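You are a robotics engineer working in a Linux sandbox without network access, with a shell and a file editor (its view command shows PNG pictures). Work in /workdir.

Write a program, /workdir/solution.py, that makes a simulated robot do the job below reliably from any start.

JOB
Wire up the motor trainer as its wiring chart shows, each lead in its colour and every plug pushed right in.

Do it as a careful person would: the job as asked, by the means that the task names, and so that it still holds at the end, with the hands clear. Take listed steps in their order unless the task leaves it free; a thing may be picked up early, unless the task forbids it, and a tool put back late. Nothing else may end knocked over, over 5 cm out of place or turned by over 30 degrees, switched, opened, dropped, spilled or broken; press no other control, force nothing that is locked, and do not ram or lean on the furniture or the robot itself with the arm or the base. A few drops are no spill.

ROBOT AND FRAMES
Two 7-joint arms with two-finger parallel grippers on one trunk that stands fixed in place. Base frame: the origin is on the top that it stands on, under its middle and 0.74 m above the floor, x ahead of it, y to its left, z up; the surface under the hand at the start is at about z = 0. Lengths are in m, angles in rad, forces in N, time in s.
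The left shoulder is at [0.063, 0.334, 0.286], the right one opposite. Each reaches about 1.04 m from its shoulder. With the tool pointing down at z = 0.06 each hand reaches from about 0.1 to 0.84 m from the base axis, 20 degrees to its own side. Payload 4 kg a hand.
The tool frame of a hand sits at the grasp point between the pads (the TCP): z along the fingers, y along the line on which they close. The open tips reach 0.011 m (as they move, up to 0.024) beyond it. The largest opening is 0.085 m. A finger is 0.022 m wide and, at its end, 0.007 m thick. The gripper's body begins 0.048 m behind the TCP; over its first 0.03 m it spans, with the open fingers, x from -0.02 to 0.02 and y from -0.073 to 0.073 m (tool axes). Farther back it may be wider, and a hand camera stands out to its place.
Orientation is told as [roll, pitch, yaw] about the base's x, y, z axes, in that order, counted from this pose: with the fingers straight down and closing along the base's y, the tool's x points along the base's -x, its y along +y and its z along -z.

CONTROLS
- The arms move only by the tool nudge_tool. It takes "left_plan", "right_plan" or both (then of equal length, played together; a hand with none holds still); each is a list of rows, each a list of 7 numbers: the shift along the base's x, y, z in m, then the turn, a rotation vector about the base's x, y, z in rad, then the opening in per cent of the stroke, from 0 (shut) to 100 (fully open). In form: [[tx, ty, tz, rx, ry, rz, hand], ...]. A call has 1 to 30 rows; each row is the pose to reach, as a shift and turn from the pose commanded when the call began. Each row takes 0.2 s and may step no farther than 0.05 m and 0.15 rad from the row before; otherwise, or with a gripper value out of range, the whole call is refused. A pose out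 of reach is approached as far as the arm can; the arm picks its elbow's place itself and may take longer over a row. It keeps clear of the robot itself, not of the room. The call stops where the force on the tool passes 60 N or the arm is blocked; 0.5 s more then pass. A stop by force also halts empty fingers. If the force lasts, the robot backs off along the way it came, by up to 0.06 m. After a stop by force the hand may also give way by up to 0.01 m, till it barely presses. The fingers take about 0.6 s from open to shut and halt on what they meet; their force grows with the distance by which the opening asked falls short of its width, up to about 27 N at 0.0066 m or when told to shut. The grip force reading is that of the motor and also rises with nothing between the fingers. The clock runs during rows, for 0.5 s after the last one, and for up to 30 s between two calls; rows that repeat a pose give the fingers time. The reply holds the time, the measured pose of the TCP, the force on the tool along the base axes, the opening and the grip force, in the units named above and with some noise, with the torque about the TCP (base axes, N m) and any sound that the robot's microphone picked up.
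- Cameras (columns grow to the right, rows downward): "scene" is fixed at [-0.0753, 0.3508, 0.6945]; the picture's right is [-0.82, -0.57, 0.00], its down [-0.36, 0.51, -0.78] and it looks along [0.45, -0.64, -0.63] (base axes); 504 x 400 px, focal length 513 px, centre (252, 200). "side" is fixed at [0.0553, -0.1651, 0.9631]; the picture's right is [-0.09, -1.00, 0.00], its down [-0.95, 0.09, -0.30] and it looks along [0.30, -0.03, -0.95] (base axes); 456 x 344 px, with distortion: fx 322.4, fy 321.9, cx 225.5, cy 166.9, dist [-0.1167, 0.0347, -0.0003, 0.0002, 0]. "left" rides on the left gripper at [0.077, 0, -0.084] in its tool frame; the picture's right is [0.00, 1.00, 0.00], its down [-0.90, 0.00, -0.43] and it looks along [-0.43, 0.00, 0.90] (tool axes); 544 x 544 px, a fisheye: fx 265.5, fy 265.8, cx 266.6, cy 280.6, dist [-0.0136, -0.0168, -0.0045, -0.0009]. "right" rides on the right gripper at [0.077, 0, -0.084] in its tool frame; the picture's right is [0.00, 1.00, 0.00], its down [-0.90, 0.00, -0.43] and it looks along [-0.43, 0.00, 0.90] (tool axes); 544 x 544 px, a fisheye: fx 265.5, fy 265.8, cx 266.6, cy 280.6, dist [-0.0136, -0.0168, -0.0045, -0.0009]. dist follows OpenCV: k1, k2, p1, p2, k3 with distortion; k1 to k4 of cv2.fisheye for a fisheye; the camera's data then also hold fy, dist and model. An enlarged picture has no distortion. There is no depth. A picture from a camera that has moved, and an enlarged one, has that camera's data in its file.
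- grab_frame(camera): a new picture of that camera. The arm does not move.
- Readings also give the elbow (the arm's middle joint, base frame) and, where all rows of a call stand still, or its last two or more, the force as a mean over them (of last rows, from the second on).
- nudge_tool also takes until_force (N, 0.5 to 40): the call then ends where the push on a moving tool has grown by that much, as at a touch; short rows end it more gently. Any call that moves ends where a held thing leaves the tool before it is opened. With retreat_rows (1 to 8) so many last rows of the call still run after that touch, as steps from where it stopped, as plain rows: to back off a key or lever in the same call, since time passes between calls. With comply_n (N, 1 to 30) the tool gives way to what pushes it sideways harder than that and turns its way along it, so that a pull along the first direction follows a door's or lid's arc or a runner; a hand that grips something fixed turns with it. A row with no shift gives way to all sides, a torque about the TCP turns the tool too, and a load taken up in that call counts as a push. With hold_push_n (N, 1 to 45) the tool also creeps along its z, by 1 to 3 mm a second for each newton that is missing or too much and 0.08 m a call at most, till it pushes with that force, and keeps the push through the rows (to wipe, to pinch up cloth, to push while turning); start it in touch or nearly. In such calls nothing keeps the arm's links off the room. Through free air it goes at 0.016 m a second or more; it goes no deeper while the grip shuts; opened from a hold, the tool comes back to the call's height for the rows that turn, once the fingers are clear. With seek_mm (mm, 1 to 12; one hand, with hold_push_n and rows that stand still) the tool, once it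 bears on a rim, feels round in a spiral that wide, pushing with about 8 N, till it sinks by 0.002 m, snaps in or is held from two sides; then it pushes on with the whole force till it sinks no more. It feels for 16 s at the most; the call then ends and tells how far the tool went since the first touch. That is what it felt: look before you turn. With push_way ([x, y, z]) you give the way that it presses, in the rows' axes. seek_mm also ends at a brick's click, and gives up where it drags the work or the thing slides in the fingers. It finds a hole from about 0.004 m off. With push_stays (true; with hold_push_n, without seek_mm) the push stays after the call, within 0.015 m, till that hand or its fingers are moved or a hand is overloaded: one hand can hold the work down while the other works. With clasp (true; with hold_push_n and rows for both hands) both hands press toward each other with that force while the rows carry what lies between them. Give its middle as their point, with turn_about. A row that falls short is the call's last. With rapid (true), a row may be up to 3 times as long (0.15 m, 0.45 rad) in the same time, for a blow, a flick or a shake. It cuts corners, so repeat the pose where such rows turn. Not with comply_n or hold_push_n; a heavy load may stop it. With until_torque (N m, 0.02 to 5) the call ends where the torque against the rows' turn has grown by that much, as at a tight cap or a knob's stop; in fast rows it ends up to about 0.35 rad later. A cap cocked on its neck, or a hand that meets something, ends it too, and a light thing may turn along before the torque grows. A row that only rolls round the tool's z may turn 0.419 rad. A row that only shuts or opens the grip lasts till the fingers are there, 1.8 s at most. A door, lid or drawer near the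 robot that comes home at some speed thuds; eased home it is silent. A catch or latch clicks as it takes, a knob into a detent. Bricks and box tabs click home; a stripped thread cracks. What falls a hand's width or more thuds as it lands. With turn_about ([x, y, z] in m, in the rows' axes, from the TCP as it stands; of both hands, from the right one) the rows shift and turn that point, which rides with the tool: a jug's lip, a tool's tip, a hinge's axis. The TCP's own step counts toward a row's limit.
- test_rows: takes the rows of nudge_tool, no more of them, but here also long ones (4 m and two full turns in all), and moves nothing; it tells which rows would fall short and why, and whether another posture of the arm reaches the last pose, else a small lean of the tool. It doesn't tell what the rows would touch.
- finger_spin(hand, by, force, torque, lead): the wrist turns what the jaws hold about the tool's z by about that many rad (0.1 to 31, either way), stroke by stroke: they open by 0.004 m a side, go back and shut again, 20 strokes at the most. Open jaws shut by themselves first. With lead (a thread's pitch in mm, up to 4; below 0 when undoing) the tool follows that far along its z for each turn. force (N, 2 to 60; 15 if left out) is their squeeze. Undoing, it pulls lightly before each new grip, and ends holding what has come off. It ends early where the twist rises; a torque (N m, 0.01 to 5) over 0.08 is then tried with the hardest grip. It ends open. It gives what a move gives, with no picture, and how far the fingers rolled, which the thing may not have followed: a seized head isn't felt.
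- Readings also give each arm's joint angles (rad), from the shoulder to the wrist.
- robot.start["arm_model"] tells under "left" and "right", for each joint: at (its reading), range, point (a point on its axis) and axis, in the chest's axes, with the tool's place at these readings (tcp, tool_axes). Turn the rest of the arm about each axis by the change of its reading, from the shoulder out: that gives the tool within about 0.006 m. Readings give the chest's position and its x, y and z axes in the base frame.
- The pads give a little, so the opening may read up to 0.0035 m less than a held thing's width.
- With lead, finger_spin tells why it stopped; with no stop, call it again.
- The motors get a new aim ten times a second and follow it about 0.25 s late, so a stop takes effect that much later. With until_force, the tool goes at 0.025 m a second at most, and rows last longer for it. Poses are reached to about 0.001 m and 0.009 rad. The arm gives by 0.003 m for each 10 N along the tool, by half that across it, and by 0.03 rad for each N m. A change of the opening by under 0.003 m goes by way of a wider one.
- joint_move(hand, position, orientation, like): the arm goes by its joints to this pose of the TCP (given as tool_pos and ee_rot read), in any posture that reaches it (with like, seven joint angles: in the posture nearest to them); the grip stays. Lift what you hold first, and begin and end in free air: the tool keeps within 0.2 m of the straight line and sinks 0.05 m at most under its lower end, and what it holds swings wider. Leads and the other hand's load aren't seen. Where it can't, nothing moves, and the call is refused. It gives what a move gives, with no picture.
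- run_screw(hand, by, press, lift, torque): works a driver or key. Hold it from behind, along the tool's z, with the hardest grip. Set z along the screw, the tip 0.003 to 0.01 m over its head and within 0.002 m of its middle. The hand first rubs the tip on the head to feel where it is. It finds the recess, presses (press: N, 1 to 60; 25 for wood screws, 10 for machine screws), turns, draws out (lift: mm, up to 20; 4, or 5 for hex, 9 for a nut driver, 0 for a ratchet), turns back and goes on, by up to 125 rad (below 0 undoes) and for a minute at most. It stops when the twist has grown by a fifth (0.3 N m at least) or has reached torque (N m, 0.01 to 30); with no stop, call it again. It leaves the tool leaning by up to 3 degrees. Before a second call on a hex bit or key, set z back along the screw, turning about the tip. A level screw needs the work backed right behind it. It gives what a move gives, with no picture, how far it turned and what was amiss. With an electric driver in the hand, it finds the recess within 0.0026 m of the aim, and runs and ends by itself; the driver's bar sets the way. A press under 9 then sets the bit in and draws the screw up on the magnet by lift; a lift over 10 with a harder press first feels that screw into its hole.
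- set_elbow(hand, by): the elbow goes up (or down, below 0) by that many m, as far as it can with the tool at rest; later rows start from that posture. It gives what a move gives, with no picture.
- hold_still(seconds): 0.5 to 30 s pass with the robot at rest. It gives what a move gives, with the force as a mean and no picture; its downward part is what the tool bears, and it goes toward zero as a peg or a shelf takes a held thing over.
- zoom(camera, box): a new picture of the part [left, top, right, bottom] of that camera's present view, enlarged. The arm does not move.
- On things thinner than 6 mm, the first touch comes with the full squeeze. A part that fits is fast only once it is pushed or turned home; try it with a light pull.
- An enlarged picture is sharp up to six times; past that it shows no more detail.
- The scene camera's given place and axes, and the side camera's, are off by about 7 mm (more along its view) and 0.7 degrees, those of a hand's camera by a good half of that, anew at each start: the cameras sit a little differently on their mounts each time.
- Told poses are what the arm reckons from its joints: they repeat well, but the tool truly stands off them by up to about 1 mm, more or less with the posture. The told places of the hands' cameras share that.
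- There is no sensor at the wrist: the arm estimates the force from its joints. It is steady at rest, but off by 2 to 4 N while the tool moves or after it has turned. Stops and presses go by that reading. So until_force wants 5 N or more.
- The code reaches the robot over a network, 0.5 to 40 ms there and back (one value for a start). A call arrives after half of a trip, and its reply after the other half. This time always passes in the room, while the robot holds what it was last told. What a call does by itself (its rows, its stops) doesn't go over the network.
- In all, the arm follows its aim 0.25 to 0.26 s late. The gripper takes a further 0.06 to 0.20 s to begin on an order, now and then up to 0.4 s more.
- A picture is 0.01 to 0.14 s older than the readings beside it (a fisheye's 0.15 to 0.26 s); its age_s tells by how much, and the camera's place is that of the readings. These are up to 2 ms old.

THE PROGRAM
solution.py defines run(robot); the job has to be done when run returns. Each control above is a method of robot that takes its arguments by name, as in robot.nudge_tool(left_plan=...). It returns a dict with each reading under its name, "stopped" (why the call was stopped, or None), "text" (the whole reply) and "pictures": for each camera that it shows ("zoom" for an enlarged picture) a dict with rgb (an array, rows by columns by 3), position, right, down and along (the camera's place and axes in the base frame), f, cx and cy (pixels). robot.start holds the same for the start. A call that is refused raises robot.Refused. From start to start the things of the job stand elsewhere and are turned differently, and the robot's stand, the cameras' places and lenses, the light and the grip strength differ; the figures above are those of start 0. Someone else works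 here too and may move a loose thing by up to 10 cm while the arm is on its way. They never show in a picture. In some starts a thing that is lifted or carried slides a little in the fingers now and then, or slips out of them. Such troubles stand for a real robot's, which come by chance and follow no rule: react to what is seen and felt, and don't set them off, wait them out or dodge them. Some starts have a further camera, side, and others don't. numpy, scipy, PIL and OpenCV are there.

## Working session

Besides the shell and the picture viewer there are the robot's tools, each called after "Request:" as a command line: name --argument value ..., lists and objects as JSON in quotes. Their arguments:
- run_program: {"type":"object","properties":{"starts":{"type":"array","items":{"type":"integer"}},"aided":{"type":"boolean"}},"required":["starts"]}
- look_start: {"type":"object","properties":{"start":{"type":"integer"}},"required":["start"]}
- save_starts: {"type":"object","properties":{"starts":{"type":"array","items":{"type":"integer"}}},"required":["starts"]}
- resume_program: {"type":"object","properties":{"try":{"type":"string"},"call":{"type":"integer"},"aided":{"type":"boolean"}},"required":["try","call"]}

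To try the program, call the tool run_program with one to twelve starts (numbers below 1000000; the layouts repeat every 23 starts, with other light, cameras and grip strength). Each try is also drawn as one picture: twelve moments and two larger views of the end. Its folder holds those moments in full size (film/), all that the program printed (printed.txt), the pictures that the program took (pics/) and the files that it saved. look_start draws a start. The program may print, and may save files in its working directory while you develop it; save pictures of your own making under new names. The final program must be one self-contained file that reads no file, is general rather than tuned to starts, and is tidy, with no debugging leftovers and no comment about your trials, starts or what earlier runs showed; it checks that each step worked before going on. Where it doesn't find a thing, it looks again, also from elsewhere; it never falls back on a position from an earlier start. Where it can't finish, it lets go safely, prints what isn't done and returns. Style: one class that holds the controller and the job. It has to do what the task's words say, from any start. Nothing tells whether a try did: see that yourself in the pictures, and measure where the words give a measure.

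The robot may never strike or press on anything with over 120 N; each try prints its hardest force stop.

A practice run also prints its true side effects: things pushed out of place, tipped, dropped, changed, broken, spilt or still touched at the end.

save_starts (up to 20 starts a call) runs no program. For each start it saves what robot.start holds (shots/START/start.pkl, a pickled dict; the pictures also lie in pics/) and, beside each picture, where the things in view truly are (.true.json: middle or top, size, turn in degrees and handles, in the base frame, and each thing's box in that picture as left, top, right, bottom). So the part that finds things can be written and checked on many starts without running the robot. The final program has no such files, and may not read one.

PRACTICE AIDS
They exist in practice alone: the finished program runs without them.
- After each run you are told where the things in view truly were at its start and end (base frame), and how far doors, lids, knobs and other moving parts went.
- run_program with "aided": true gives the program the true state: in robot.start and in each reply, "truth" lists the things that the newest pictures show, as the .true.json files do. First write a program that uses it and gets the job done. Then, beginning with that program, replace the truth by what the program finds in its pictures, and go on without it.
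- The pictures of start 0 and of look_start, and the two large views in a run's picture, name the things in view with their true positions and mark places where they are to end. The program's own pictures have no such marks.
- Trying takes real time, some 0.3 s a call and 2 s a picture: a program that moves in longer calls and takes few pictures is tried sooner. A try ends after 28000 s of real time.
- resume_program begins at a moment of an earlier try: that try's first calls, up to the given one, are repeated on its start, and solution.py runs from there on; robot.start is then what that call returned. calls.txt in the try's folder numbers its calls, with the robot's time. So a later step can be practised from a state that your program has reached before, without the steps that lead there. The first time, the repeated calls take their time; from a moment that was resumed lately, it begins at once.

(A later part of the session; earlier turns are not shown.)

Request:
run_program --starts '[148879,913240,282811,266206,629310,714835,686409,724574,713472,408210,390288,306215]'

```text
start 148879: the program ran to its end; ended at 421 s after 255 calls; force stops 0; side effects: none; picture: runs/046_start148879/film.png
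truly, at the start (base frame, m): black lead middle [0.266, 0.006, 0.003]; black plug middle [0.357, 0.05, 0.006], turned -80.0 degrees; black plug middle [0.366, -0.003, 0.006], turned -80.0 degrees; red lead middle [0.251, -0.129, 0.004]; red plug middle [0.327, -0.063, 0.006], turned -64.0 degrees; red plug middle [0.35, -0.112, 0.006], turned -65.0 degrees; blue lead middle [0.286, -0.188, 0.004]; blue plug middle [0.386, -0.175, 0.006], turned -97.0 degrees; blue plug middle [0.378, -0.229, 0.006], turned -100.0 degrees; yellow lead middle [0.292, -0.408, 0.003]; yellow plug middle [0.367, -0.341, 0.006], turned -63.0 degrees; yellow plug middle [0.391, -0.389, 0.006], turned -63.0 degrees; wiring chart middle [0.647, -0.145, 0.133], turned -90.0 degrees; training arm turntable middle [0.375, 0.234, 0.079], turned to 40.0 degrees (shut -60.0, open 60.0); blue upper arm middle [0.348, 0.268, 0.131], turned to 43.0 degrees (shut 30.0, open 120.0); green forearm middle [0.317, 0.304, 0.163], turned to -96.0 degrees (shut -105.0, open 20.0)
truly, at the end (base frame, m): black lead middle [0.337, -0.07, 0.023]; black plug middle [0.432, -0.025, 0.036], turned -90.0 degrees; black plug middle [0.432, -0.115, 0.036], turned -90.0 degrees; red lead middle [0.356, -0.072, 0.023]; red plug middle [0.432, 0.01, 0.036], turned -90.0 degrees; red plug middle [0.432, -0.08, 0.036], turned -90.0 degrees; blue lead middle [0.351, -0.183, 0.02]; blue plug middle [0.432, -0.19, 0.036], turned -90.0 degrees; blue plug middle [0.432, -0.245, 0.036], turned -90.0 degrees; yellow lead middle [0.34, -0.217, 0.022]; yellow plug middle [0.432, -0.155, 0.036], turned -90.0 degrees; yellow plug middle [0.432, -0.28, 0.036], turned -90.0 degrees
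truly, parts that move: training arm turntable turns from -60 (shut) to 60 (open) degrees: 40 at the start, 40 to 40 on the way, 40 at the end; blue upper arm turns from 30 (shut) to 120 (open) degrees: 43 at the start, 43 to 43 on the way, 43 at the end; green forearm turns from -105 (shut) to 20 (open) degrees: -96 at the start, -96 to -96 on the way, -96 at the end; orange claw turns from -80 (shut) to 80 (open) degrees: 45 at the start, 45 to 45 on the way, 45 at the end
the chart shows: red in 12V, black in 0V, red in V+, black in GND, yellow in A, blue in B, blue in M1, yellow in M2
the blue plug snapped into B
the blue plug snapped into M1
the red plug snapped into V+
the black plug snapped into GND
the red plug snapped into 12V
the black plug snapped into 0V
the yellow plug snapped into A
the yellow plug snapped into M2
all eight plugs are in

start 913240: the program ran to its end; ended at 416 s after 245 calls; force stops 0; side effects: none; picture: runs/046_start913240/film.png
truly, at the start (base frame, m): black lead middle [0.138, 0.041, 0.003]; black plug middle [0.231, 0.08, 0.006], turned -83.0 degrees; black plug middle [0.237, 0.026, 0.006], turned -83.0 degrees; red lead middle [0.134, -0.112, 0.003]; red plug middle [0.222, -0.067, 0.006], turned -74.0 degrees; red plug middle [0.232, -0.1, 0.006], turned -71.0 degrees; blue lead middle [0.151, -0.182, 0.003]; blue plug middle [0.249, -0.167, 0.006], turned -94.0 degrees; blue plug middle [0.245, -0.217, 0.006], turned -98.0 degrees; yellow lead middle [0.194, -0.313, 0.003]; yellow plug middle [0.295, -0.315, 0.006], turned -107.0 degrees; yellow plug middle [0.279, -0.367, 0.006], turned -107.0 degrees; wiring chart middle [0.54, -0.02, 0.133], turned -89.0 degrees; training arm turntable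 middle [0.275, 0.234, 0.079], turned to 40.0 degrees (shut -60.0, open 60.0); blue upper arm middle [0.248, 0.267, 0.131], turned to 43.0 degrees (shut 30.0, open 120.0)
truly, at the end (base frame, m): black lead middle [0.238, -0.07, 0.022]; black plug middle [0.332, -0.025, 0.036], turned -90.0 degrees; black plug middle [0.332, -0.115, 0.036], turned -90.0 degrees; red lead middle [0.238, -0.036, 0.02]; red plug middle [0.332, 0.01, 0.036], turned -90.0 degrees; red plug middle [0.332, -0.08, 0.036], turned -90.0 degrees; blue lead middle [0.237, -0.218, 0.02]; blue plug middle [0.332, -0.19, 0.036], turned -90.0 degrees; blue plug middle [0.332, -0.245, 0.036], turned -90.0 degrees; yellow lead middle [0.24, -0.217, 0.023]; yellow plug middle [0.332, -0.155, 0.036], turned -90.0 degrees; yellow plug middle [0.332, -0.28, 0.036], turned -89.0 degrees
truly, parts that move: training arm turntable turns from -60 (shut) to 60 (open) degrees: 40 at the start, 40 to 40 on the way, 40 at the end; blue upper arm turns from 30 (shut) to 120 (open) degrees: 43 at the start, 43 to 43 on the way, 43 at the end; green forearm turns from -105 (shut) to 20 (open) degrees: -96 at the start, -96 to -96 on the way, -96 at the end; orange claw turns from -80 (shut) to 80 (open) degrees: 45 at the start, 45 to 45 on the way, 45 at the end
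the chart shows: red in 12V, black in 0V, red in V+, black in GND, yellow in A, blue in B, blue in M1, yellow in M2
the blue plug snapped into M1
the blue plug snapped into B
the red plug snapped into V+
the red plug snapped into 12V
the black plug snapped into GND
the black plug snapped into 0V
the yellow plug snapped into A
the yellow plug snapped into M2
all eight plugs are in

start 282811: the program ran to its end; ended at 406 s after 248 calls; force stops 0; side effects: none; picture: runs/046_start282811/film.png
truly, at the start (base frame, m): black lead middle [0.181, 0.016, 0.003]; black plug middle [0.272, 0.058, 0.006], turned -81.0 degrees; black plug middle [0.281, 0.005, 0.006], turned -81.0 degrees; red lead middle [0.249, -0.05, 0.003]; red plug middle [0.349, -0.044, 0.006], turned -102.0 degrees; red plug middle [0.338, -0.096, 0.006], turned -102.0 degrees; blue lead middle [0.228, -0.18, 0.003]; blue plug middle [0.328, -0.171, 0.006], turned -100.0 degrees; blue plug middle [0.319, -0.224, 0.006], turned -100.0 degrees; yellow lead middle [0.192, -0.283, 0.003]; yellow plug middle [0.29, -0.303, 0.006], turned -117.0 degrees; yellow plug middle [0.266, -0.351, 0.006], turned -117.0 degrees; wiring chart middle [0.597, -0.145, 0.133], turned -90.0 degrees; training arm turntable middle [0.325, 0.234, 0.079], turned to 40.0 degrees (shut -60.0, open 60.0); blue upper arm middle [0.298, 0.267, 0.131], turned to 43.0 degrees (shut 30.0, open 120.0); green forearm middle [0.267, 0.304, 0.163], turned to -96.0 degrees (shut -105.0, open 20.0)
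truly, at the end (base frame, m): black lead middle [0.288, -0.07, 0.022]; black plug middle [0.382, -0.025, 0.036], turned -90.0 degrees; black plug middle [0.382, -0.115, 0.036], turned -90.0 degrees; red lead middle [0.288, -0.036, 0.02]; red plug middle [0.382, 0.01, 0.036], turned -90.0 degrees; red plug middle [0.382, -0.08, 0.036], turned -90.0 degrees; blue lead middle [0.287, -0.218, 0.02]; blue plug middle [0.382, -0.19, 0.036], turned -90.0 degrees; blue plug middle [0.382, -0.245, 0.036], turned -90.0 degrees; yellow lead middle [0.29, -0.217, 0.023]; yellow plug middle [0.382, -0.155, 0.036], turned -90.0 degrees; yellow plug middle [0.382, -0.28, 0.036], turned -90.0 degrees
truly, parts that move: training arm turntable turns from -60 (shut) to 60 (open) degrees: 40 at the start, 40 to 40 on the way, 40 at the end; blue upper arm turns from 30 (shut) to 120 (open) degrees: 43 at the start, 43 to 43 on the way, 43 at the end; green forearm turns from -105 (shut) to 20 (open) degrees: -96 at the start, -96 to -96 on the way, -96 at the end; orange claw turns from -80 (shut) to 80 (open) degrees: 45 at the start, 45 to 45 on the way, 45 at the end
the chart shows: red in 12V, black in 0V, red in V+, black in GND, yellow in A, blue in B, blue in M1, yellow in M2
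the red plug snapped into V+
the blue plug snapped into M1
the blue plug snapped into B
the black plug snapped into GND
the red plug snapped into 12V
the black plug snapped into 0V
the yellow plug snapped into A
the yellow plug snapped into M2
all eight plugs are in

start 266206: the program ran to its end; ended at 405 s after 248 calls; force stops 0; side effects: none; picture: runs/046_start266206/film.png
truly, at the start (base frame, m): black lead middle [0.197, 0.03, 0.003]; black plug middle [0.283, 0.083, 0.006], turned -74.0 degrees; black plug middle [0.298, 0.032, 0.006], turned -74.0 degrees; red lead middle [0.247, -0.049, 0.003]; red plug middle [0.346, -0.032, 0.006], turned -96.0 degrees; red plug middle [0.34, -0.086, 0.006], turned -96.0 degrees; blue lead middle [0.205, -0.167, 0.003]; blue plug middle [0.3, -0.135, 0.006], turned -87.0 degrees; blue plug middle [0.303, -0.189, 0.006], turned -87.0 degrees; yellow lead middle [0.244, -0.281, 0.003]; yellow plug middle [0.344, -0.27, 0.006], turned -99.0 degrees; yellow plug middle [0.335, -0.323, 0.006], turned -99.0 degrees; wiring chart middle [0.594, -0.093, 0.133], turned -88.0 degrees; blue upper arm middle [0.298, 0.318, 0.131], turned to 43.0 degrees (shut 30.0, open 120.0); training arm turntable middle [0.325, 0.284, 0.079], turned to 40.0 degrees (shut -60.0, open 60.0); green forearm middle [0.267, 0.354, 0.163], turned to -96.0 degrees (shut -105.0, open 20.0)
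truly, at the end (base frame, m): black lead middle [0.289, -0.011, 0.021]; black plug middle [0.382, 0.025, 0.036], turned -90.0 degrees; black plug middle [0.382, -0.065, 0.036], turned -90.0 degrees; red lead middle [0.29, 0.003, 0.02]; red plug middle [0.382, 0.06, 0.036], turned -90.0 degrees; red plug middle [0.382, -0.03, 0.036], turned -90.0 degrees; blue lead middle [0.287, -0.167, 0.019]; blue plug middle [0.382, -0.14, 0.036], turned -90.0 degrees; blue plug middle [0.382, -0.195, 0.036], turned -90.0 degrees; yellow lead middle [0.29, -0.167, 0.022]; yellow plug middle [0.382, -0.105, 0.036], turned -90.0 degrees; yellow plug middle [0.382, -0.23, 0.036], turned -90.0 degrees
truly, parts that move: blue upper arm turns from 30 (shut) to 120 (open) degrees: 43 at the start, 43 to 43 on the way, 43 at the end; training arm turntable turns from -60 (shut) to 60 (open) degrees: 40 at the start, 40 to 40 on the way, 40 at the end; green forearm turns from -105 (shut) to 20 (open) degrees: -96 at the start, -96 to -96 on the way, -96 at the end
the chart shows: red in 12V, black in 0V, red in V+, black in GND, yellow in A, blue in B, blue in M1, yellow in M2
the blue plug snapped into B
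the blue plug snapped into M1
the red plug snapped into 12V
the red plug snapped into V+
the black plug snapped into GND
the black plug snapped into 0V
the yellow plug snapped into A
the yellow plug snapped into M2
all eight plugs are in

start 629310: the program ran to its end; ended at 380 s after 256 calls; force stops 0; side effects: none; picture: runs/046_start629310/film.png
truly, at the start (base frame, m): black lead middle [0.273, 0.004, 0.003]; black plug middle [0.37, 0.031, 0.006], turned -90.0 degrees; black plug middle [0.37, -0.023, 0.006], turned -90.0 degrees; red lead middle [0.245, -0.09, 0.003]; red plug middle [0.341, -0.058, 0.006], turned -87.0 degrees; red plug middle [0.344, -0.112, 0.006], turned -87.0 degrees; blue lead middle [0.274, -0.251, 0.003]; blue plug middle [0.341, -0.174, 0.006], turned -57.0 degrees; blue plug middle [0.37, -0.22, 0.006], turned -56.0 degrees; yellow lead middle [0.223, -0.256, 0.005]; yellow plug middle [0.321, -0.282, 0.006], turned -120.0 degrees; yellow plug middle [0.294, -0.326, 0.006], turned -119.0 degrees; wiring chart middle [0.647, -0.145, 0.133], turned -90.0 degrees; blue upper arm middle [0.348, 0.267, 0.131], turned to 43.0 degrees (shut 30.0, open 120.0); training arm turntable middle [0.375, 0.234, 0.079], turned to 40.0 degrees (shut -60.0, open 60.0); green forearm middle [0.317, 0.304, 0.163], turned to -96.0 degrees (shut -105.0, open 20.0)
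truly, at the end (base frame, m): black lead middle [0.338, -0.07, 0.021]; black plug middle [0.432, -0.025, 0.036], turned -90.0 degrees; black plug middle [0.432, -0.115, 0.036], turned -90.0 degrees; red lead middle [0.338, -0.037, 0.019]; red plug middle [0.432, 0.01, 0.036], turned -89.0 degrees; red plug middle [0.432, -0.08, 0.036], turned -90.0 degrees; blue lead middle [0.337, -0.217, 0.019]; blue plug middle [0.432, -0.19, 0.036], turned -90.0 degrees; blue plug middle [0.432, -0.245, 0.036], turned -90.0 degrees; yellow lead middle [0.34, -0.217, 0.022]; yellow plug middle [0.432, -0.155, 0.036], turned -90.0 degrees; yellow plug middle [0.432, -0.28, 0.036], turned -90.0 degrees
truly, parts that move: blue upper arm turns from 30 (shut) to 120 (open) degrees: 43 at the start, 43 to 43 on the way, 43 at the end; training arm turntable turns from -60 (shut) to 60 (open) degrees: 40 at the start, 40 to 40 on the way, 40 at the end; green forearm turns from -105 (shut) to 20 (open) degrees: -96 at the start, -96 to -96 on the way, -96 at the end
the chart shows: red in 12V, black in 0V, red in V+, black in GND, yellow in A, blue in B, blue in M1, yellow in M2
the blue plug snapped into B
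the blue plug snapped into M1
the red plug snapped into V+
the black plug snapped into GND
the red plug snapped into 12V
the black plug snapped into 0V
the yellow plug snapped into A
the yellow plug snapped into M2
all eight plugs are in

start 714835: the program ran to its end; ended at 403 s after 248 calls; force stops 0; side effects: none; picture: runs/046_start714835/film.png
truly, at the start (base frame, m): black lead middle [0.242, 0.06, 0.003]; black plug middle [0.33, 0.11, 0.006], turned -76.0 degrees; black plug middle [0.342, 0.057, 0.006], turned -76.0 degrees; red lead middle [0.222, -0.081, 0.003]; red plug middle [0.308, -0.025, 0.006], turned -69.0 degrees; red plug middle [0.32, -0.075, 0.006], turned -71.0 degrees; blue lead middle [0.215, -0.159, 0.003]; blue plug middle [0.306, -0.124, 0.006], turned -83.0 degrees; blue plug middle [0.316, -0.171, 0.006], turned -86.0 degrees; yellow lead middle [0.209, -0.288, 0.003]; yellow plug middle [0.295, -0.235, 0.006], turned -74.0 degrees; yellow plug middle [0.31, -0.287, 0.006], turned -74.0 degrees; wiring chart middle [0.597, -0.095, 0.133], turned -90.0 degrees; training arm turntable middle [0.325, 0.284, 0.079], turned to 40.0 degrees (shut -60.0, open 60.0); blue upper arm middle [0.298, 0.318, 0.131], turned to 43.0 degrees (shut 30.0, open 120.0); green forearm middle [0.267, 0.354, 0.163], turned to -96.0 degrees (shut -105.0, open 20.0)
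truly, at the end (base frame, m): black lead middle [0.288, -0.02, 0.021]; black plug middle [0.382, 0.025, 0.036], turned -90.0 degrees; black plug middle [0.382, -0.065, 0.036], turned -90.0 degrees; red lead middle [0.288, 0.015, 0.019]; red plug middle [0.382, 0.06, 0.036], turned -90.0 degrees; red plug middle [0.382, -0.03, 0.036], turned -90.0 degrees; blue lead middle [0.287, -0.168, 0.021]; blue plug middle [0.382, -0.14, 0.036], turned -90.0 degrees; blue plug middle [0.382, -0.195, 0.036], turned -90.0 degrees; yellow lead middle [0.291, -0.167, 0.019]; yellow plug middle [0.382, -0.105, 0.036], turned -90.0 degrees; yellow plug middle [0.382, -0.23, 0.036], turned -90.0 degrees
truly, parts that move: training arm turntable turns from -60 (shut) to 60 (open) degrees: 40 at the start, 40 to 40 on the way, 40 at the end; blue upper arm turns from 30 (shut) to 120 (open) degrees: 43 at the start, 43 to 43 on the way, 43 at the end; green forearm turns from -105 (shut) to 20 (open) degrees: -96 at the start, -96 to -96 on the way, -96 at the end; orange claw turns from -80 (shut) to 80 (open) degrees: 45 at the start, 45 to 45 on the way, 45 at the end
the chart shows: red in 12V, black in 0V, red in V+, black in GND, yellow in A, blue in B, blue in M1, yellow in M2
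the blue plug snapped into M1
the blue plug snapped into B
the yellow plug snapped into A
the yellow plug snapped into M2
the red plug snapped into V+
the black plug snapped into GND
the red plug snapped into 12V
the black plug snapped into 0V
all eight plugs are in

start 686409: the program ran to its end; ended at 435 s after 274 calls; force stops 0; side effects: none; picture: runs/046_start686409/film.png
truly, at the start (base frame, m): black lead middle [0.148, -0.009, 0.004]; black plug middle [0.24, 0.033, 0.006], turned -81.0 degrees; black plug middle [0.248, -0.021, 0.006], turned -81.0 degrees; red lead middle [0.23, -0.024, 0.003]; red plug middle [0.322, 0.018, 0.006], turned -81.0 degrees; red plug middle [0.33, -0.035, 0.006], turned -81.0 degrees; blue lead middle [0.241, -0.115, 0.003]; blue plug middle [0.34, -0.099, 0.006], turned -96.0 degrees; blue plug middle [0.334, -0.153, 0.006], turned -96.0 degrees; yellow lead middle [0.243, -0.308, 0.003]; yellow plug middle [0.338, -0.273, 0.006], turned -85.0 degrees; yellow plug middle [0.342, -0.327, 0.006], turned -85.0 degrees; wiring chart middle [0.597, -0.145, 0.133], turned -90.0 degrees; blue upper arm middle [0.298, 0.268, 0.131], turned to 43.0 degrees (shut 30.0, open 120.0); training arm turntable middle [0.325, 0.234, 0.079], turned to 40.0 degrees (shut -60.0, open 60.0); green forearm middle [0.267, 0.304, 0.163], turned to -96.0 degrees (shut -105.0, open 20.0)
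truly, at the end (base frame, m): black lead middle [0.288, -0.07, 0.021]; black plug middle [0.382, -0.025, 0.036], turned -90.0 degrees; black plug middle [0.382, -0.115, 0.036], turned -90.0 degrees; red lead middle [0.288, -0.034, 0.019]; red plug middle [0.382, 0.01, 0.036], turned -90.0 degrees; red plug middle [0.382, -0.08, 0.036], turned -90.0 degrees; blue lead middle [0.287, -0.218, 0.021]; blue plug middle [0.382, -0.19, 0.036], turned -90.0 degrees; blue plug middle [0.382, -0.245, 0.036], turned -90.0 degrees; yellow lead middle [0.291, -0.217, 0.019]; yellow plug middle [0.382, -0.155, 0.036], turned -90.0 degrees; yellow plug middle [0.382, -0.28, 0.036], turned -89.0 degrees
truly, parts that move: blue upper arm turns from 30 (shut) to 120 (open) degrees: 43 at the start, 43 to 43 on the way, 43 at the end; training arm turntable turns from -60 (shut) to 60 (open) degrees: 40 at the start, 40 to 40 on the way, 40 at the end; green forearm turns from -105 (shut) to 20 (open) degrees: -96 at the start, -96 to -96 on the way, -96 at the end; orange claw turns from -80 (shut) to 80 (open) degrees: 45 at the start, 45 to 45 on the way, 45 at the end
the chart shows: red in 12V, black in 0V, red in V+, black in GND, yellow in A, blue in B, blue in M1, yellow in M2
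the red plug snapped into 12V
the red plug snapped into V+
the blue plug snapped into M1
the blue plug snapped into B
the black plug snapped into GND
the black plug snapped into 0V
the yellow plug snapped into A
the yellow plug snapped into M2
the red plug in V+ gets another push
all eight plugs are in

start 724574: the program ran to its end; ended at 406 s after 259 calls; force stops 0; side effects: none; picture: runs/046_start724574/film.png
truly, at the start (base frame, m): black lead middle [0.25, 0.038, 0.003]; black plug middle [0.343, 0.076, 0.006], turned -83.0 degrees; black plug middle [0.349, 0.022, 0.006], turned -83.0 degrees; red lead middle [0.171, -0.056, 0.003]; red plug middle [0.265, -0.02, 0.006], turned -85.0 degrees; red plug middle [0.27, -0.074, 0.006], turned -85.0 degrees; blue lead middle [0.231, -0.177, 0.003]; blue plug middle [0.327, -0.148, 0.006], turned -88.0 degrees; blue plug middle [0.328, -0.202, 0.006], turned -88.0 degrees; yellow lead middle [0.167, -0.238, 0.003]; yellow plug middle [0.268, -0.239, 0.006], turned -106.0 degrees; yellow plug middle [0.253, -0.291, 0.006], turned -106.0 degrees; wiring chart middle [0.598, -0.056, 0.133], turned -89.0 degrees; training arm turntable middle [0.325, 0.284, 0.079], turned to 40.0 degrees (shut -60.0, open 60.0); blue upper arm middle [0.298, 0.317, 0.131], turned to 43.0 degrees (shut 30.0, open 120.0)
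truly, at the end (base frame, m): black lead middle [0.289, -0.028, 0.02]; black plug middle [0.382, 0.025, 0.036], turned -89.0 degrees; black plug middle [0.382, -0.065, 0.036], turned -90.0 degrees; red lead middle [0.288, 0.014, 0.019]; red plug middle [0.382, 0.06, 0.036], turned -90.0 degrees; red plug middle [0.382, -0.03, 0.036], turned -90.0 degrees; blue lead middle [0.287, -0.167, 0.02]; blue plug middle [0.382, -0.14, 0.036], turned -90.0 degrees; blue plug middle [0.382, -0.195, 0.036], turned -90.0 degrees; yellow lead middle [0.29, -0.167, 0.022]; yellow plug middle [0.382, -0.105, 0.036], turned -90.0 degrees; yellow plug middle [0.382, -0.23, 0.036], turned -90.0 degrees
truly, parts that move: training arm turntable turns from -60 (shut) to 60 (open) degrees: 40 at the start, 40 to 40 on the way, 40 at the end; blue upper arm turns from 30 (shut) to 120 (open) degrees: 43 at the start, 43 to 43 on the way, 43 at the end; green forearm turns from -105 (shut) to 20 (open) degrees: -96 at the start, -96 to -96 on the way, -96 at the end; orange claw turns from -80 (shut) to 80 (open) degrees: 45 at the start, 45 to 45 on the way, 45 at the end
the chart shows: red in 12V, black in 0V, red in V+, black in GND, yellow in A, blue in B, blue in M1, yellow in M2
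the blue plug snapped into B
the blue plug snapped into M1
the yellow plug snapped into A
the yellow plug snapped into M2
the red plug snapped into V+
the black plug snapped into GND
the black plug snapped into 0V
the red plug snapped into 12V
all eight plugs are in

start 713472: the program ran to its end; ended at 404 s after 252 calls; force stops 0; side effects: none; picture: runs/046_start713472/film.png
truly, at the start (base frame, m): black lead middle [0.251, 0.04, 0.003]; black plug middle [0.318, 0.115, 0.006], turned -57.0 degrees; black plug middle [0.347, 0.069, 0.006], turned -57.0 degrees; red lead middle [0.203, -0.014, 0.004]; red plug middle [0.298, 0.018, 0.006], turned -86.0 degrees; red plug middle [0.301, -0.036, 0.006], turned -87.0 degrees; blue lead middle [0.223, -0.085, 0.003]; blue plug middle [0.323, -0.094, 0.006], turned -111.0 degrees; blue plug middle [0.303, -0.145, 0.006], turned -111.0 degrees; yellow lead middle [0.19, -0.288, 0.003]; yellow plug middle [0.28, -0.244, 0.006], turned -79.0 degrees; yellow plug middle [0.29, -0.297, 0.006], turned -79.0 degrees; wiring chart middle [0.599, -0.099, 0.133], turned -90.0 degrees; blue upper arm middle [0.298, 0.317, 0.131], turned to 43.0 degrees (shut 30.0, open 120.0); training arm turntable middle [0.325, 0.284, 0.079], turned to 40.0 degrees (shut -60.0, open 60.0); green forearm middle [0.267, 0.354, 0.163], turned to -96.0 degrees (shut -105.0, open 20.0)
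truly, at the end (base frame, m): black lead middle [0.288, -0.02, 0.021]; black plug middle [0.382, 0.025, 0.036], turned -90.0 degrees; black plug middle [0.382, -0.065, 0.036], turned -90.0 degrees; red lead middle [0.288, 0.015, 0.019]; red plug middle [0.382, 0.06, 0.036], turned -90.0 degrees; red plug middle [0.382, -0.03, 0.036], turned -90.0 degrees; blue lead middle [0.287, -0.168, 0.021]; blue plug middle [0.382, -0.14, 0.036], turned -90.0 degrees; blue plug middle [0.382, -0.195, 0.036], turned -90.0 degrees; yellow lead middle [0.291, -0.167, 0.019]; yellow plug middle [0.382, -0.105, 0.036], turned -90.0 degrees; yellow plug middle [0.382, -0.23, 0.036], turned -90.0 degrees
truly, parts that move: blue upper arm turns from 30 (shut) to 120 (open) degrees: 43 at the start, 43 to 43 on the way, 43 at the end; training arm turntable turns from -60 (shut) to 60 (open) degrees: 40 at the start, 40 to 40 on the way, 40 at the end; green forearm turns from -105 (shut) to 20 (open) degrees: -96 at the start, -96 to -96 on the way, -96 at the end
the chart shows: red in 12V, black in 0V, red in V+, black in GND, yellow in A, blue in B, blue in M1, yellow in M2
the red plug snapped into V+
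the blue plug snapped into M1
the blue plug snapped into B
the yellow plug snapped into A
the yellow plug snapped into M2
the black plug snapped into GND
the red plug snapped into 12V
the black plug snapped into 0V
all eight plugs are in

start 408210: the program ran to its end; ended at 425 s after 271 calls; force stops 0; side effects: none; picture: runs/046_start408210/film.png
truly, at the start (base frame, m): black lead middle [0.284, 0.08, 0.003]; black plug middle [0.384, 0.074, 0.006], turned -109.0 degrees; black plug middle [0.366, 0.023, 0.006], turned -109.0 degrees; red lead middle [0.274, -0.053, 0.003]; red plug middle [0.369, -0.02, 0.006], turned -86.0 degrees; red plug middle [0.372, -0.074, 0.006], turned -86.0 degrees; blue lead middle [0.241, -0.117, 0.003]; blue plug middle [0.341, -0.123, 0.006], turned -109.0 degrees; blue plug middle [0.323, -0.174, 0.006], turned -110.0 degrees; yellow lead middle [0.29, -0.254, 0.003]; yellow plug middle [0.39, -0.24, 0.006], turned -98.0 degrees; yellow plug middle [0.382, -0.294, 0.006], turned -98.0 degrees; blue upper arm middle [0.348, 0.317, 0.131], turned to 43.0 degrees (shut 30.0, open 120.0); green forearm middle [0.317, 0.354, 0.163], turned to -96.0 degrees (shut -105.0, open 20.0); training arm turntable middle [0.375, 0.284, 0.079], turned to 40.0 degrees (shut -60.0, open 60.0); wiring chart middle [0.647, -0.095, 0.133], turned -90.0 degrees
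truly, at the end (base frame, m): black lead middle [0.34, -0.006, 0.02]; black plug middle [0.432, 0.025, 0.036], turned -90.0 degrees; black plug middle [0.432, -0.065, 0.036], turned -90.0 degrees; red lead middle [0.338, 0.008, 0.021]; red plug middle [0.432, 0.06, 0.036], turned -90.0 degrees; red plug middle [0.432, -0.03, 0.036], turned -90.0 degrees; blue lead middle [0.337, -0.169, 0.021]; blue plug middle [0.432, -0.14, 0.036], turned -90.0 degrees; blue plug middle [0.432, -0.195, 0.036], turned -90.0 degrees; yellow lead middle [0.341, -0.167, 0.019]; yellow plug middle [0.432, -0.105, 0.036], turned -90.0 degrees; yellow plug middle [0.432, -0.23, 0.036], turned -90.0 degrees
truly, parts that move: blue upper arm turns from 30 (shut) to 120 (open) degrees: 43 at the start, 43 to 43 on the way, 43 at the end; green forearm turns from -105 (shut) to 20 (open) degrees: -96 at the start, -96 to -96 on the way, -96 at the end; training arm turntable turns from -60 (shut) to 60 (open) degrees: 40 at the start, 40 to 40 on the way, 40 at the end; orange claw turns from -80 (shut) to 80 (open) degrees: 45 at the start, 45 to 45 on the way, 45 at the end
the chart shows: red in 12V, black in 0V, red in V+, black in GND, yellow in A, blue in B, blue in M1, yellow in M2
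the blue plug snapped into M1
the blue plug snapped into B
the yellow plug snapped into A
the yellow plug snapped into M2
the red plug snapped into V+
the black plug snapped into GND
the black plug snapped into 0V
setback: the red plug had to be set aside first
the red plug snapped into 12V
all eight plugs are in

start 390288: the program ran to its end; ended at 403 s after 255 calls; force stops 0; side effects: none; picture: runs/046_start390288/film.png
truly, at the start (base frame, m): black lead middle [0.189, 0.042, 0.003]; black plug middle [0.274, 0.096, 0.006], turned -73.0 degrees; black plug middle [0.29, 0.044, 0.006], turned -73.0 degrees; red lead middle [0.249, -0.055, 0.003]; red plug middle [0.348, -0.037, 0.006], turned -95.0 degrees; red plug middle [0.343, -0.091, 0.006], turned -95.0 degrees; blue lead middle [0.215, -0.134, 0.003]; blue plug middle [0.315, -0.134, 0.006], turned -105.0 degrees; blue plug middle [0.301, -0.186, 0.006], turned -105.0 degrees; yellow lead middle [0.199, -0.264, 0.003]; yellow plug middle [0.299, -0.272, 0.006], turned -110.0 degrees; yellow plug middle [0.281, -0.323, 0.006], turned -110.0 degrees; wiring chart middle [0.597, -0.095, 0.133], turned -90.0 degrees; training arm turntable middle [0.325, 0.284, 0.079], turned to 40.0 degrees (shut -60.0, open 60.0); blue upper arm middle [0.298, 0.317, 0.131], turned to 43.0 degrees (shut 30.0, open 120.0)
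truly, at the end (base frame, m): black lead middle [0.289, -0.011, 0.021]; black plug middle [0.382, 0.025, 0.036], turned -90.0 degrees; black plug middle [0.382, -0.065, 0.036], turned -90.0 degrees; red lead middle [0.29, 0.003, 0.02]; red plug middle [0.382, 0.06, 0.036], turned -90.0 degrees; red plug middle [0.382, -0.03, 0.036], turned -90.0 degrees; blue lead middle [0.287, -0.167, 0.019]; blue plug middle [0.382, -0.14, 0.036], turned -91.0 degrees; blue plug middle [0.382, -0.195, 0.036], turned -90.0 degrees; yellow lead middle [0.29, -0.167, 0.023]; yellow plug middle [0.382, -0.105, 0.036], turned -90.0 degrees; yellow plug middle [0.382, -0.23, 0.036], turned -90.0 degrees
truly, parts that move: training arm turntable turns from -60 (shut) to 60 (open) degrees: 40 at the start, 40 to 40 on the way, 40 at the end; blue upper arm turns from 30 (shut) to 120 (open) degrees: 43 at the start, 43 to 43 on the way, 43 at the end; green forearm turns from -105 (shut) to 20 (open) degrees: -96 at the start, -96 to -96 on the way, -96 at the end; orange claw turns from -80 (shut) to 80 (open) degrees: 45 at the start, 45 to 45 on the way, 45 at the end
the chart shows: red in 12V, black in 0V, red in V+, black in GND, yellow in A, blue in B, blue in M1, yellow in M2
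the blue plug snapped into M1
the blue plug snapped into B
the red plug snapped into 12V
the red plug snapped into V+
the black plug snapped into GND
the black plug snapped into 0V
the yellow plug snapped into A
the yellow plug snapped into M2
all eight plugs are in

start 306215: the program ran to its end; ended at 407 s after 253 calls; force stops 0; side effects: none; picture: runs/046_start306215/film.png
truly, at the start (base frame, m): black lead middle [0.211, 0.149, 0.003]; black plug middle [0.312, 0.138, 0.006], turned -112.0 degrees; black plug middle [0.292, 0.088, 0.006], turned -112.0 degrees; red lead middle [0.186, -0.008, 0.003]; red plug middle [0.284, 0.016, 0.006], turned -91.0 degrees; red plug middle [0.283, -0.038, 0.006], turned -91.0 degrees; blue lead middle [0.259, -0.102, 0.003]; blue plug middle [0.355, -0.133, 0.006], turned -123.0 degrees; blue plug middle [0.325, -0.178, 0.006], turned -123.0 degrees; yellow lead middle [0.134, -0.156, 0.003]; yellow plug middle [0.235, -0.157, 0.006], turned -106.0 degrees; yellow plug middle [0.22, -0.209, 0.006], turned -106.0 degrees; wiring chart middle [0.597, -0.095, 0.133], turned -90.0 degrees; training arm turntable middle [0.325, 0.284, 0.079], turned to 40.0 degrees (shut -60.0, open 60.0); blue upper arm middle [0.298, 0.317, 0.131], turned to 43.0 degrees (shut 30.0, open 120.0); green forearm middle [0.267, 0.354, 0.163], turned to -96.0 degrees (shut -105.0, open 20.0)
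truly, at the end (base frame, m): black lead middle [0.288, -0.02, 0.022]; black plug middle [0.382, 0.025, 0.036], turned -90.0 degrees; black plug middle [0.382, -0.065, 0.036], turned -90.0 degrees; red lead middle [0.288, 0.014, 0.02]; red plug middle [0.382, 0.06, 0.036], turned -90.0 degrees; red plug middle [0.382, -0.03, 0.036], turned -90.0 degrees; blue lead middle [0.287, -0.168, 0.02]; blue plug middle [0.382, -0.14, 0.036], turned -90.0 degrees; blue plug middle [0.382, -0.195, 0.036], turned -90.0 degrees; yellow lead middle [0.291, -0.168, 0.021]; yellow plug middle [0.382, -0.105, 0.036], turned -90.0 degrees; yellow plug middle [0.382, -0.23, 0.036], turned -90.0 degrees
truly, parts that move: training arm turntable turns from -60 (shut) to 60 (open) degrees: 40 at the start, 40 to 40 on the way, 40 at the end; blue upper arm turns from 30 (shut) to 120 (open) degrees: 43 at the start, 43 to 43 on the way, 43 at the end; green forearm turns from -105 (shut) to 20 (open) degrees: -96 at the start, -96 to -96 on the way, -96 at the end
the chart shows: red in 12V, black in 0V, red in V+, black in GND, yellow in A, blue in B, blue in M1, yellow in M2
the red plug snapped into V+
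the red plug snapped into 12V
the yellow plug snapped into M2
the blue plug snapped into M1
the blue plug snapped into B
the yellow plug snapped into A
the black plug snapped into GND
the black plug snapped into 0V
all eight plugs are in
```

```bash
cd /workdir && cmp solution.py dev/main.py && echo same && python3 -m py_compile solution.py && wc solution.py && ls runs | tail -15 && ls runs/046_start148879 && cat runs/046_start148879/printed.txt | tail -40
```

```text
same
 1441  9277 79661 solution.py
045_start635944
045_start662736
045_start976090
046_start148879
046_start266206
046_start282811
046_start306215
046_start390288
046_start408210
046_start629310
046_start686409
046_start713472
046_start714835
046_start724574
046_start913240
calls.txt
film
film.png
pics
printed.txt
solution.py
the chart shows: red in 12V, black in 0V, red in V+, black in GND, yellow in A, blue in B, blue in M1, yellow in M2
the blue plug snapped into B
the blue plug snapped into M1
the red plug snapped into V+
the black plug snapped into GND
the red plug snapped into 12V
the black plug snapped into 0V
the yellow plug snapped into A
the yellow plug snapped into M2
all eight plugs are in
```

View /workdir/runs/046_start148879/film.png

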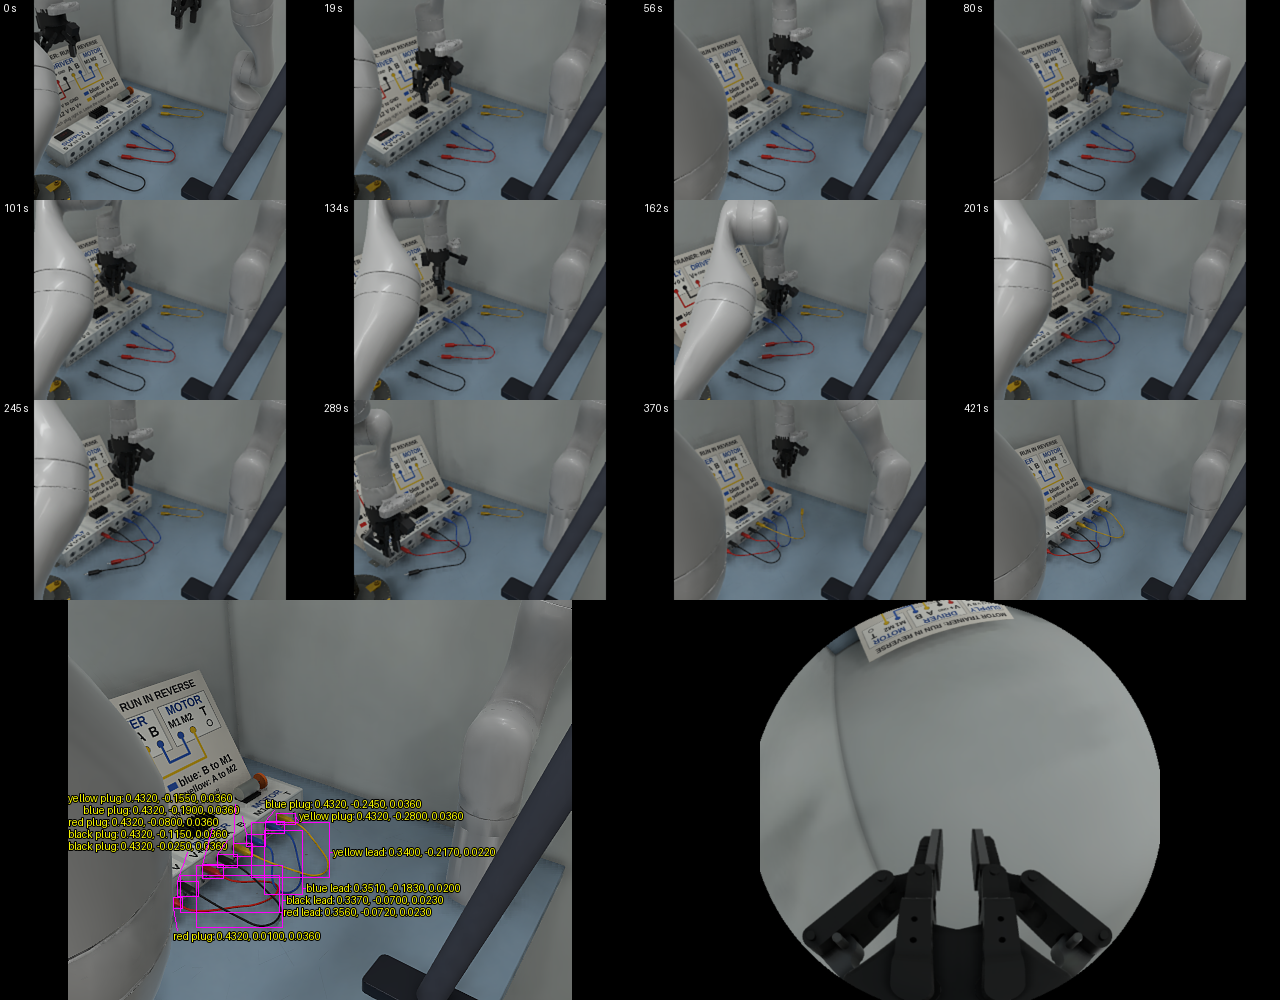

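```bash
cd /workdir && grep -nE "open\(|pickle|imwrite|imread|truth|TODO|DEBUG|debug|trial|earlier run|start [0-9]" solution.py; grep -nE "^(class|def|import|from) " solution.py; cmp solution.py runs/046_start148879/solution.py && echo "same as last run"; for d in runs/046_*; do echo "$d: $(tail -1 $d/printed.txt)"; done
```

```text
7:from collections import namedtuple
8:from contextlib import contextmanager
9:from itertools import combinations, product
11:import cv2
12:import numpy as np
13:from scipy.ndimage import map_coordinates
14:from scipy.optimize import least_squares
15:from scipy.spatial.transform import Rotation
71:def turn(vector):
75:def turn_between(start, end):
79:def heading_frame(yaw, pitch=0.0):
84:def yaw_of(frame):
88:def wrap(angle):
92:def box_corners(low, high):
96:def project(view, points):
108:def sample(image, pixels):
114:def plane_grid(origin, row_axis, column_axis, rows, columns):
118:def hull_mask(shape, pixels):
124:def disc(size):
128:def colour_map(tone, colour):
147:def area_round(cells, first, last, half_width):
155:def plug_template(yaw, cell):
168:def plug_vertices(part):
177:def plug_outline(view, centre, frame):
204:class Setback(Exception):
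208:class TrainerWiring:
1440:def run(robot):
same as last run
runs/046_start148879: all eight plugs are in
runs/046_start266206: all eight plugs are in
runs/046_start282811: all eight plugs are in
runs/046_start306215: all eight plugs are in
runs/046_start390288: all eight plugs are in
runs/046_start408210: all eight plugs are in
runs/046_start629310: all eight plugs are in
runs/046_start686409: all eight plugs are in
runs/046_start713472: all eight plugs are in
runs/046_start714835: all eight plugs are in
runs/046_start724574: all eight plugs are in
runs/046_start913240: all eight plugs are in
```

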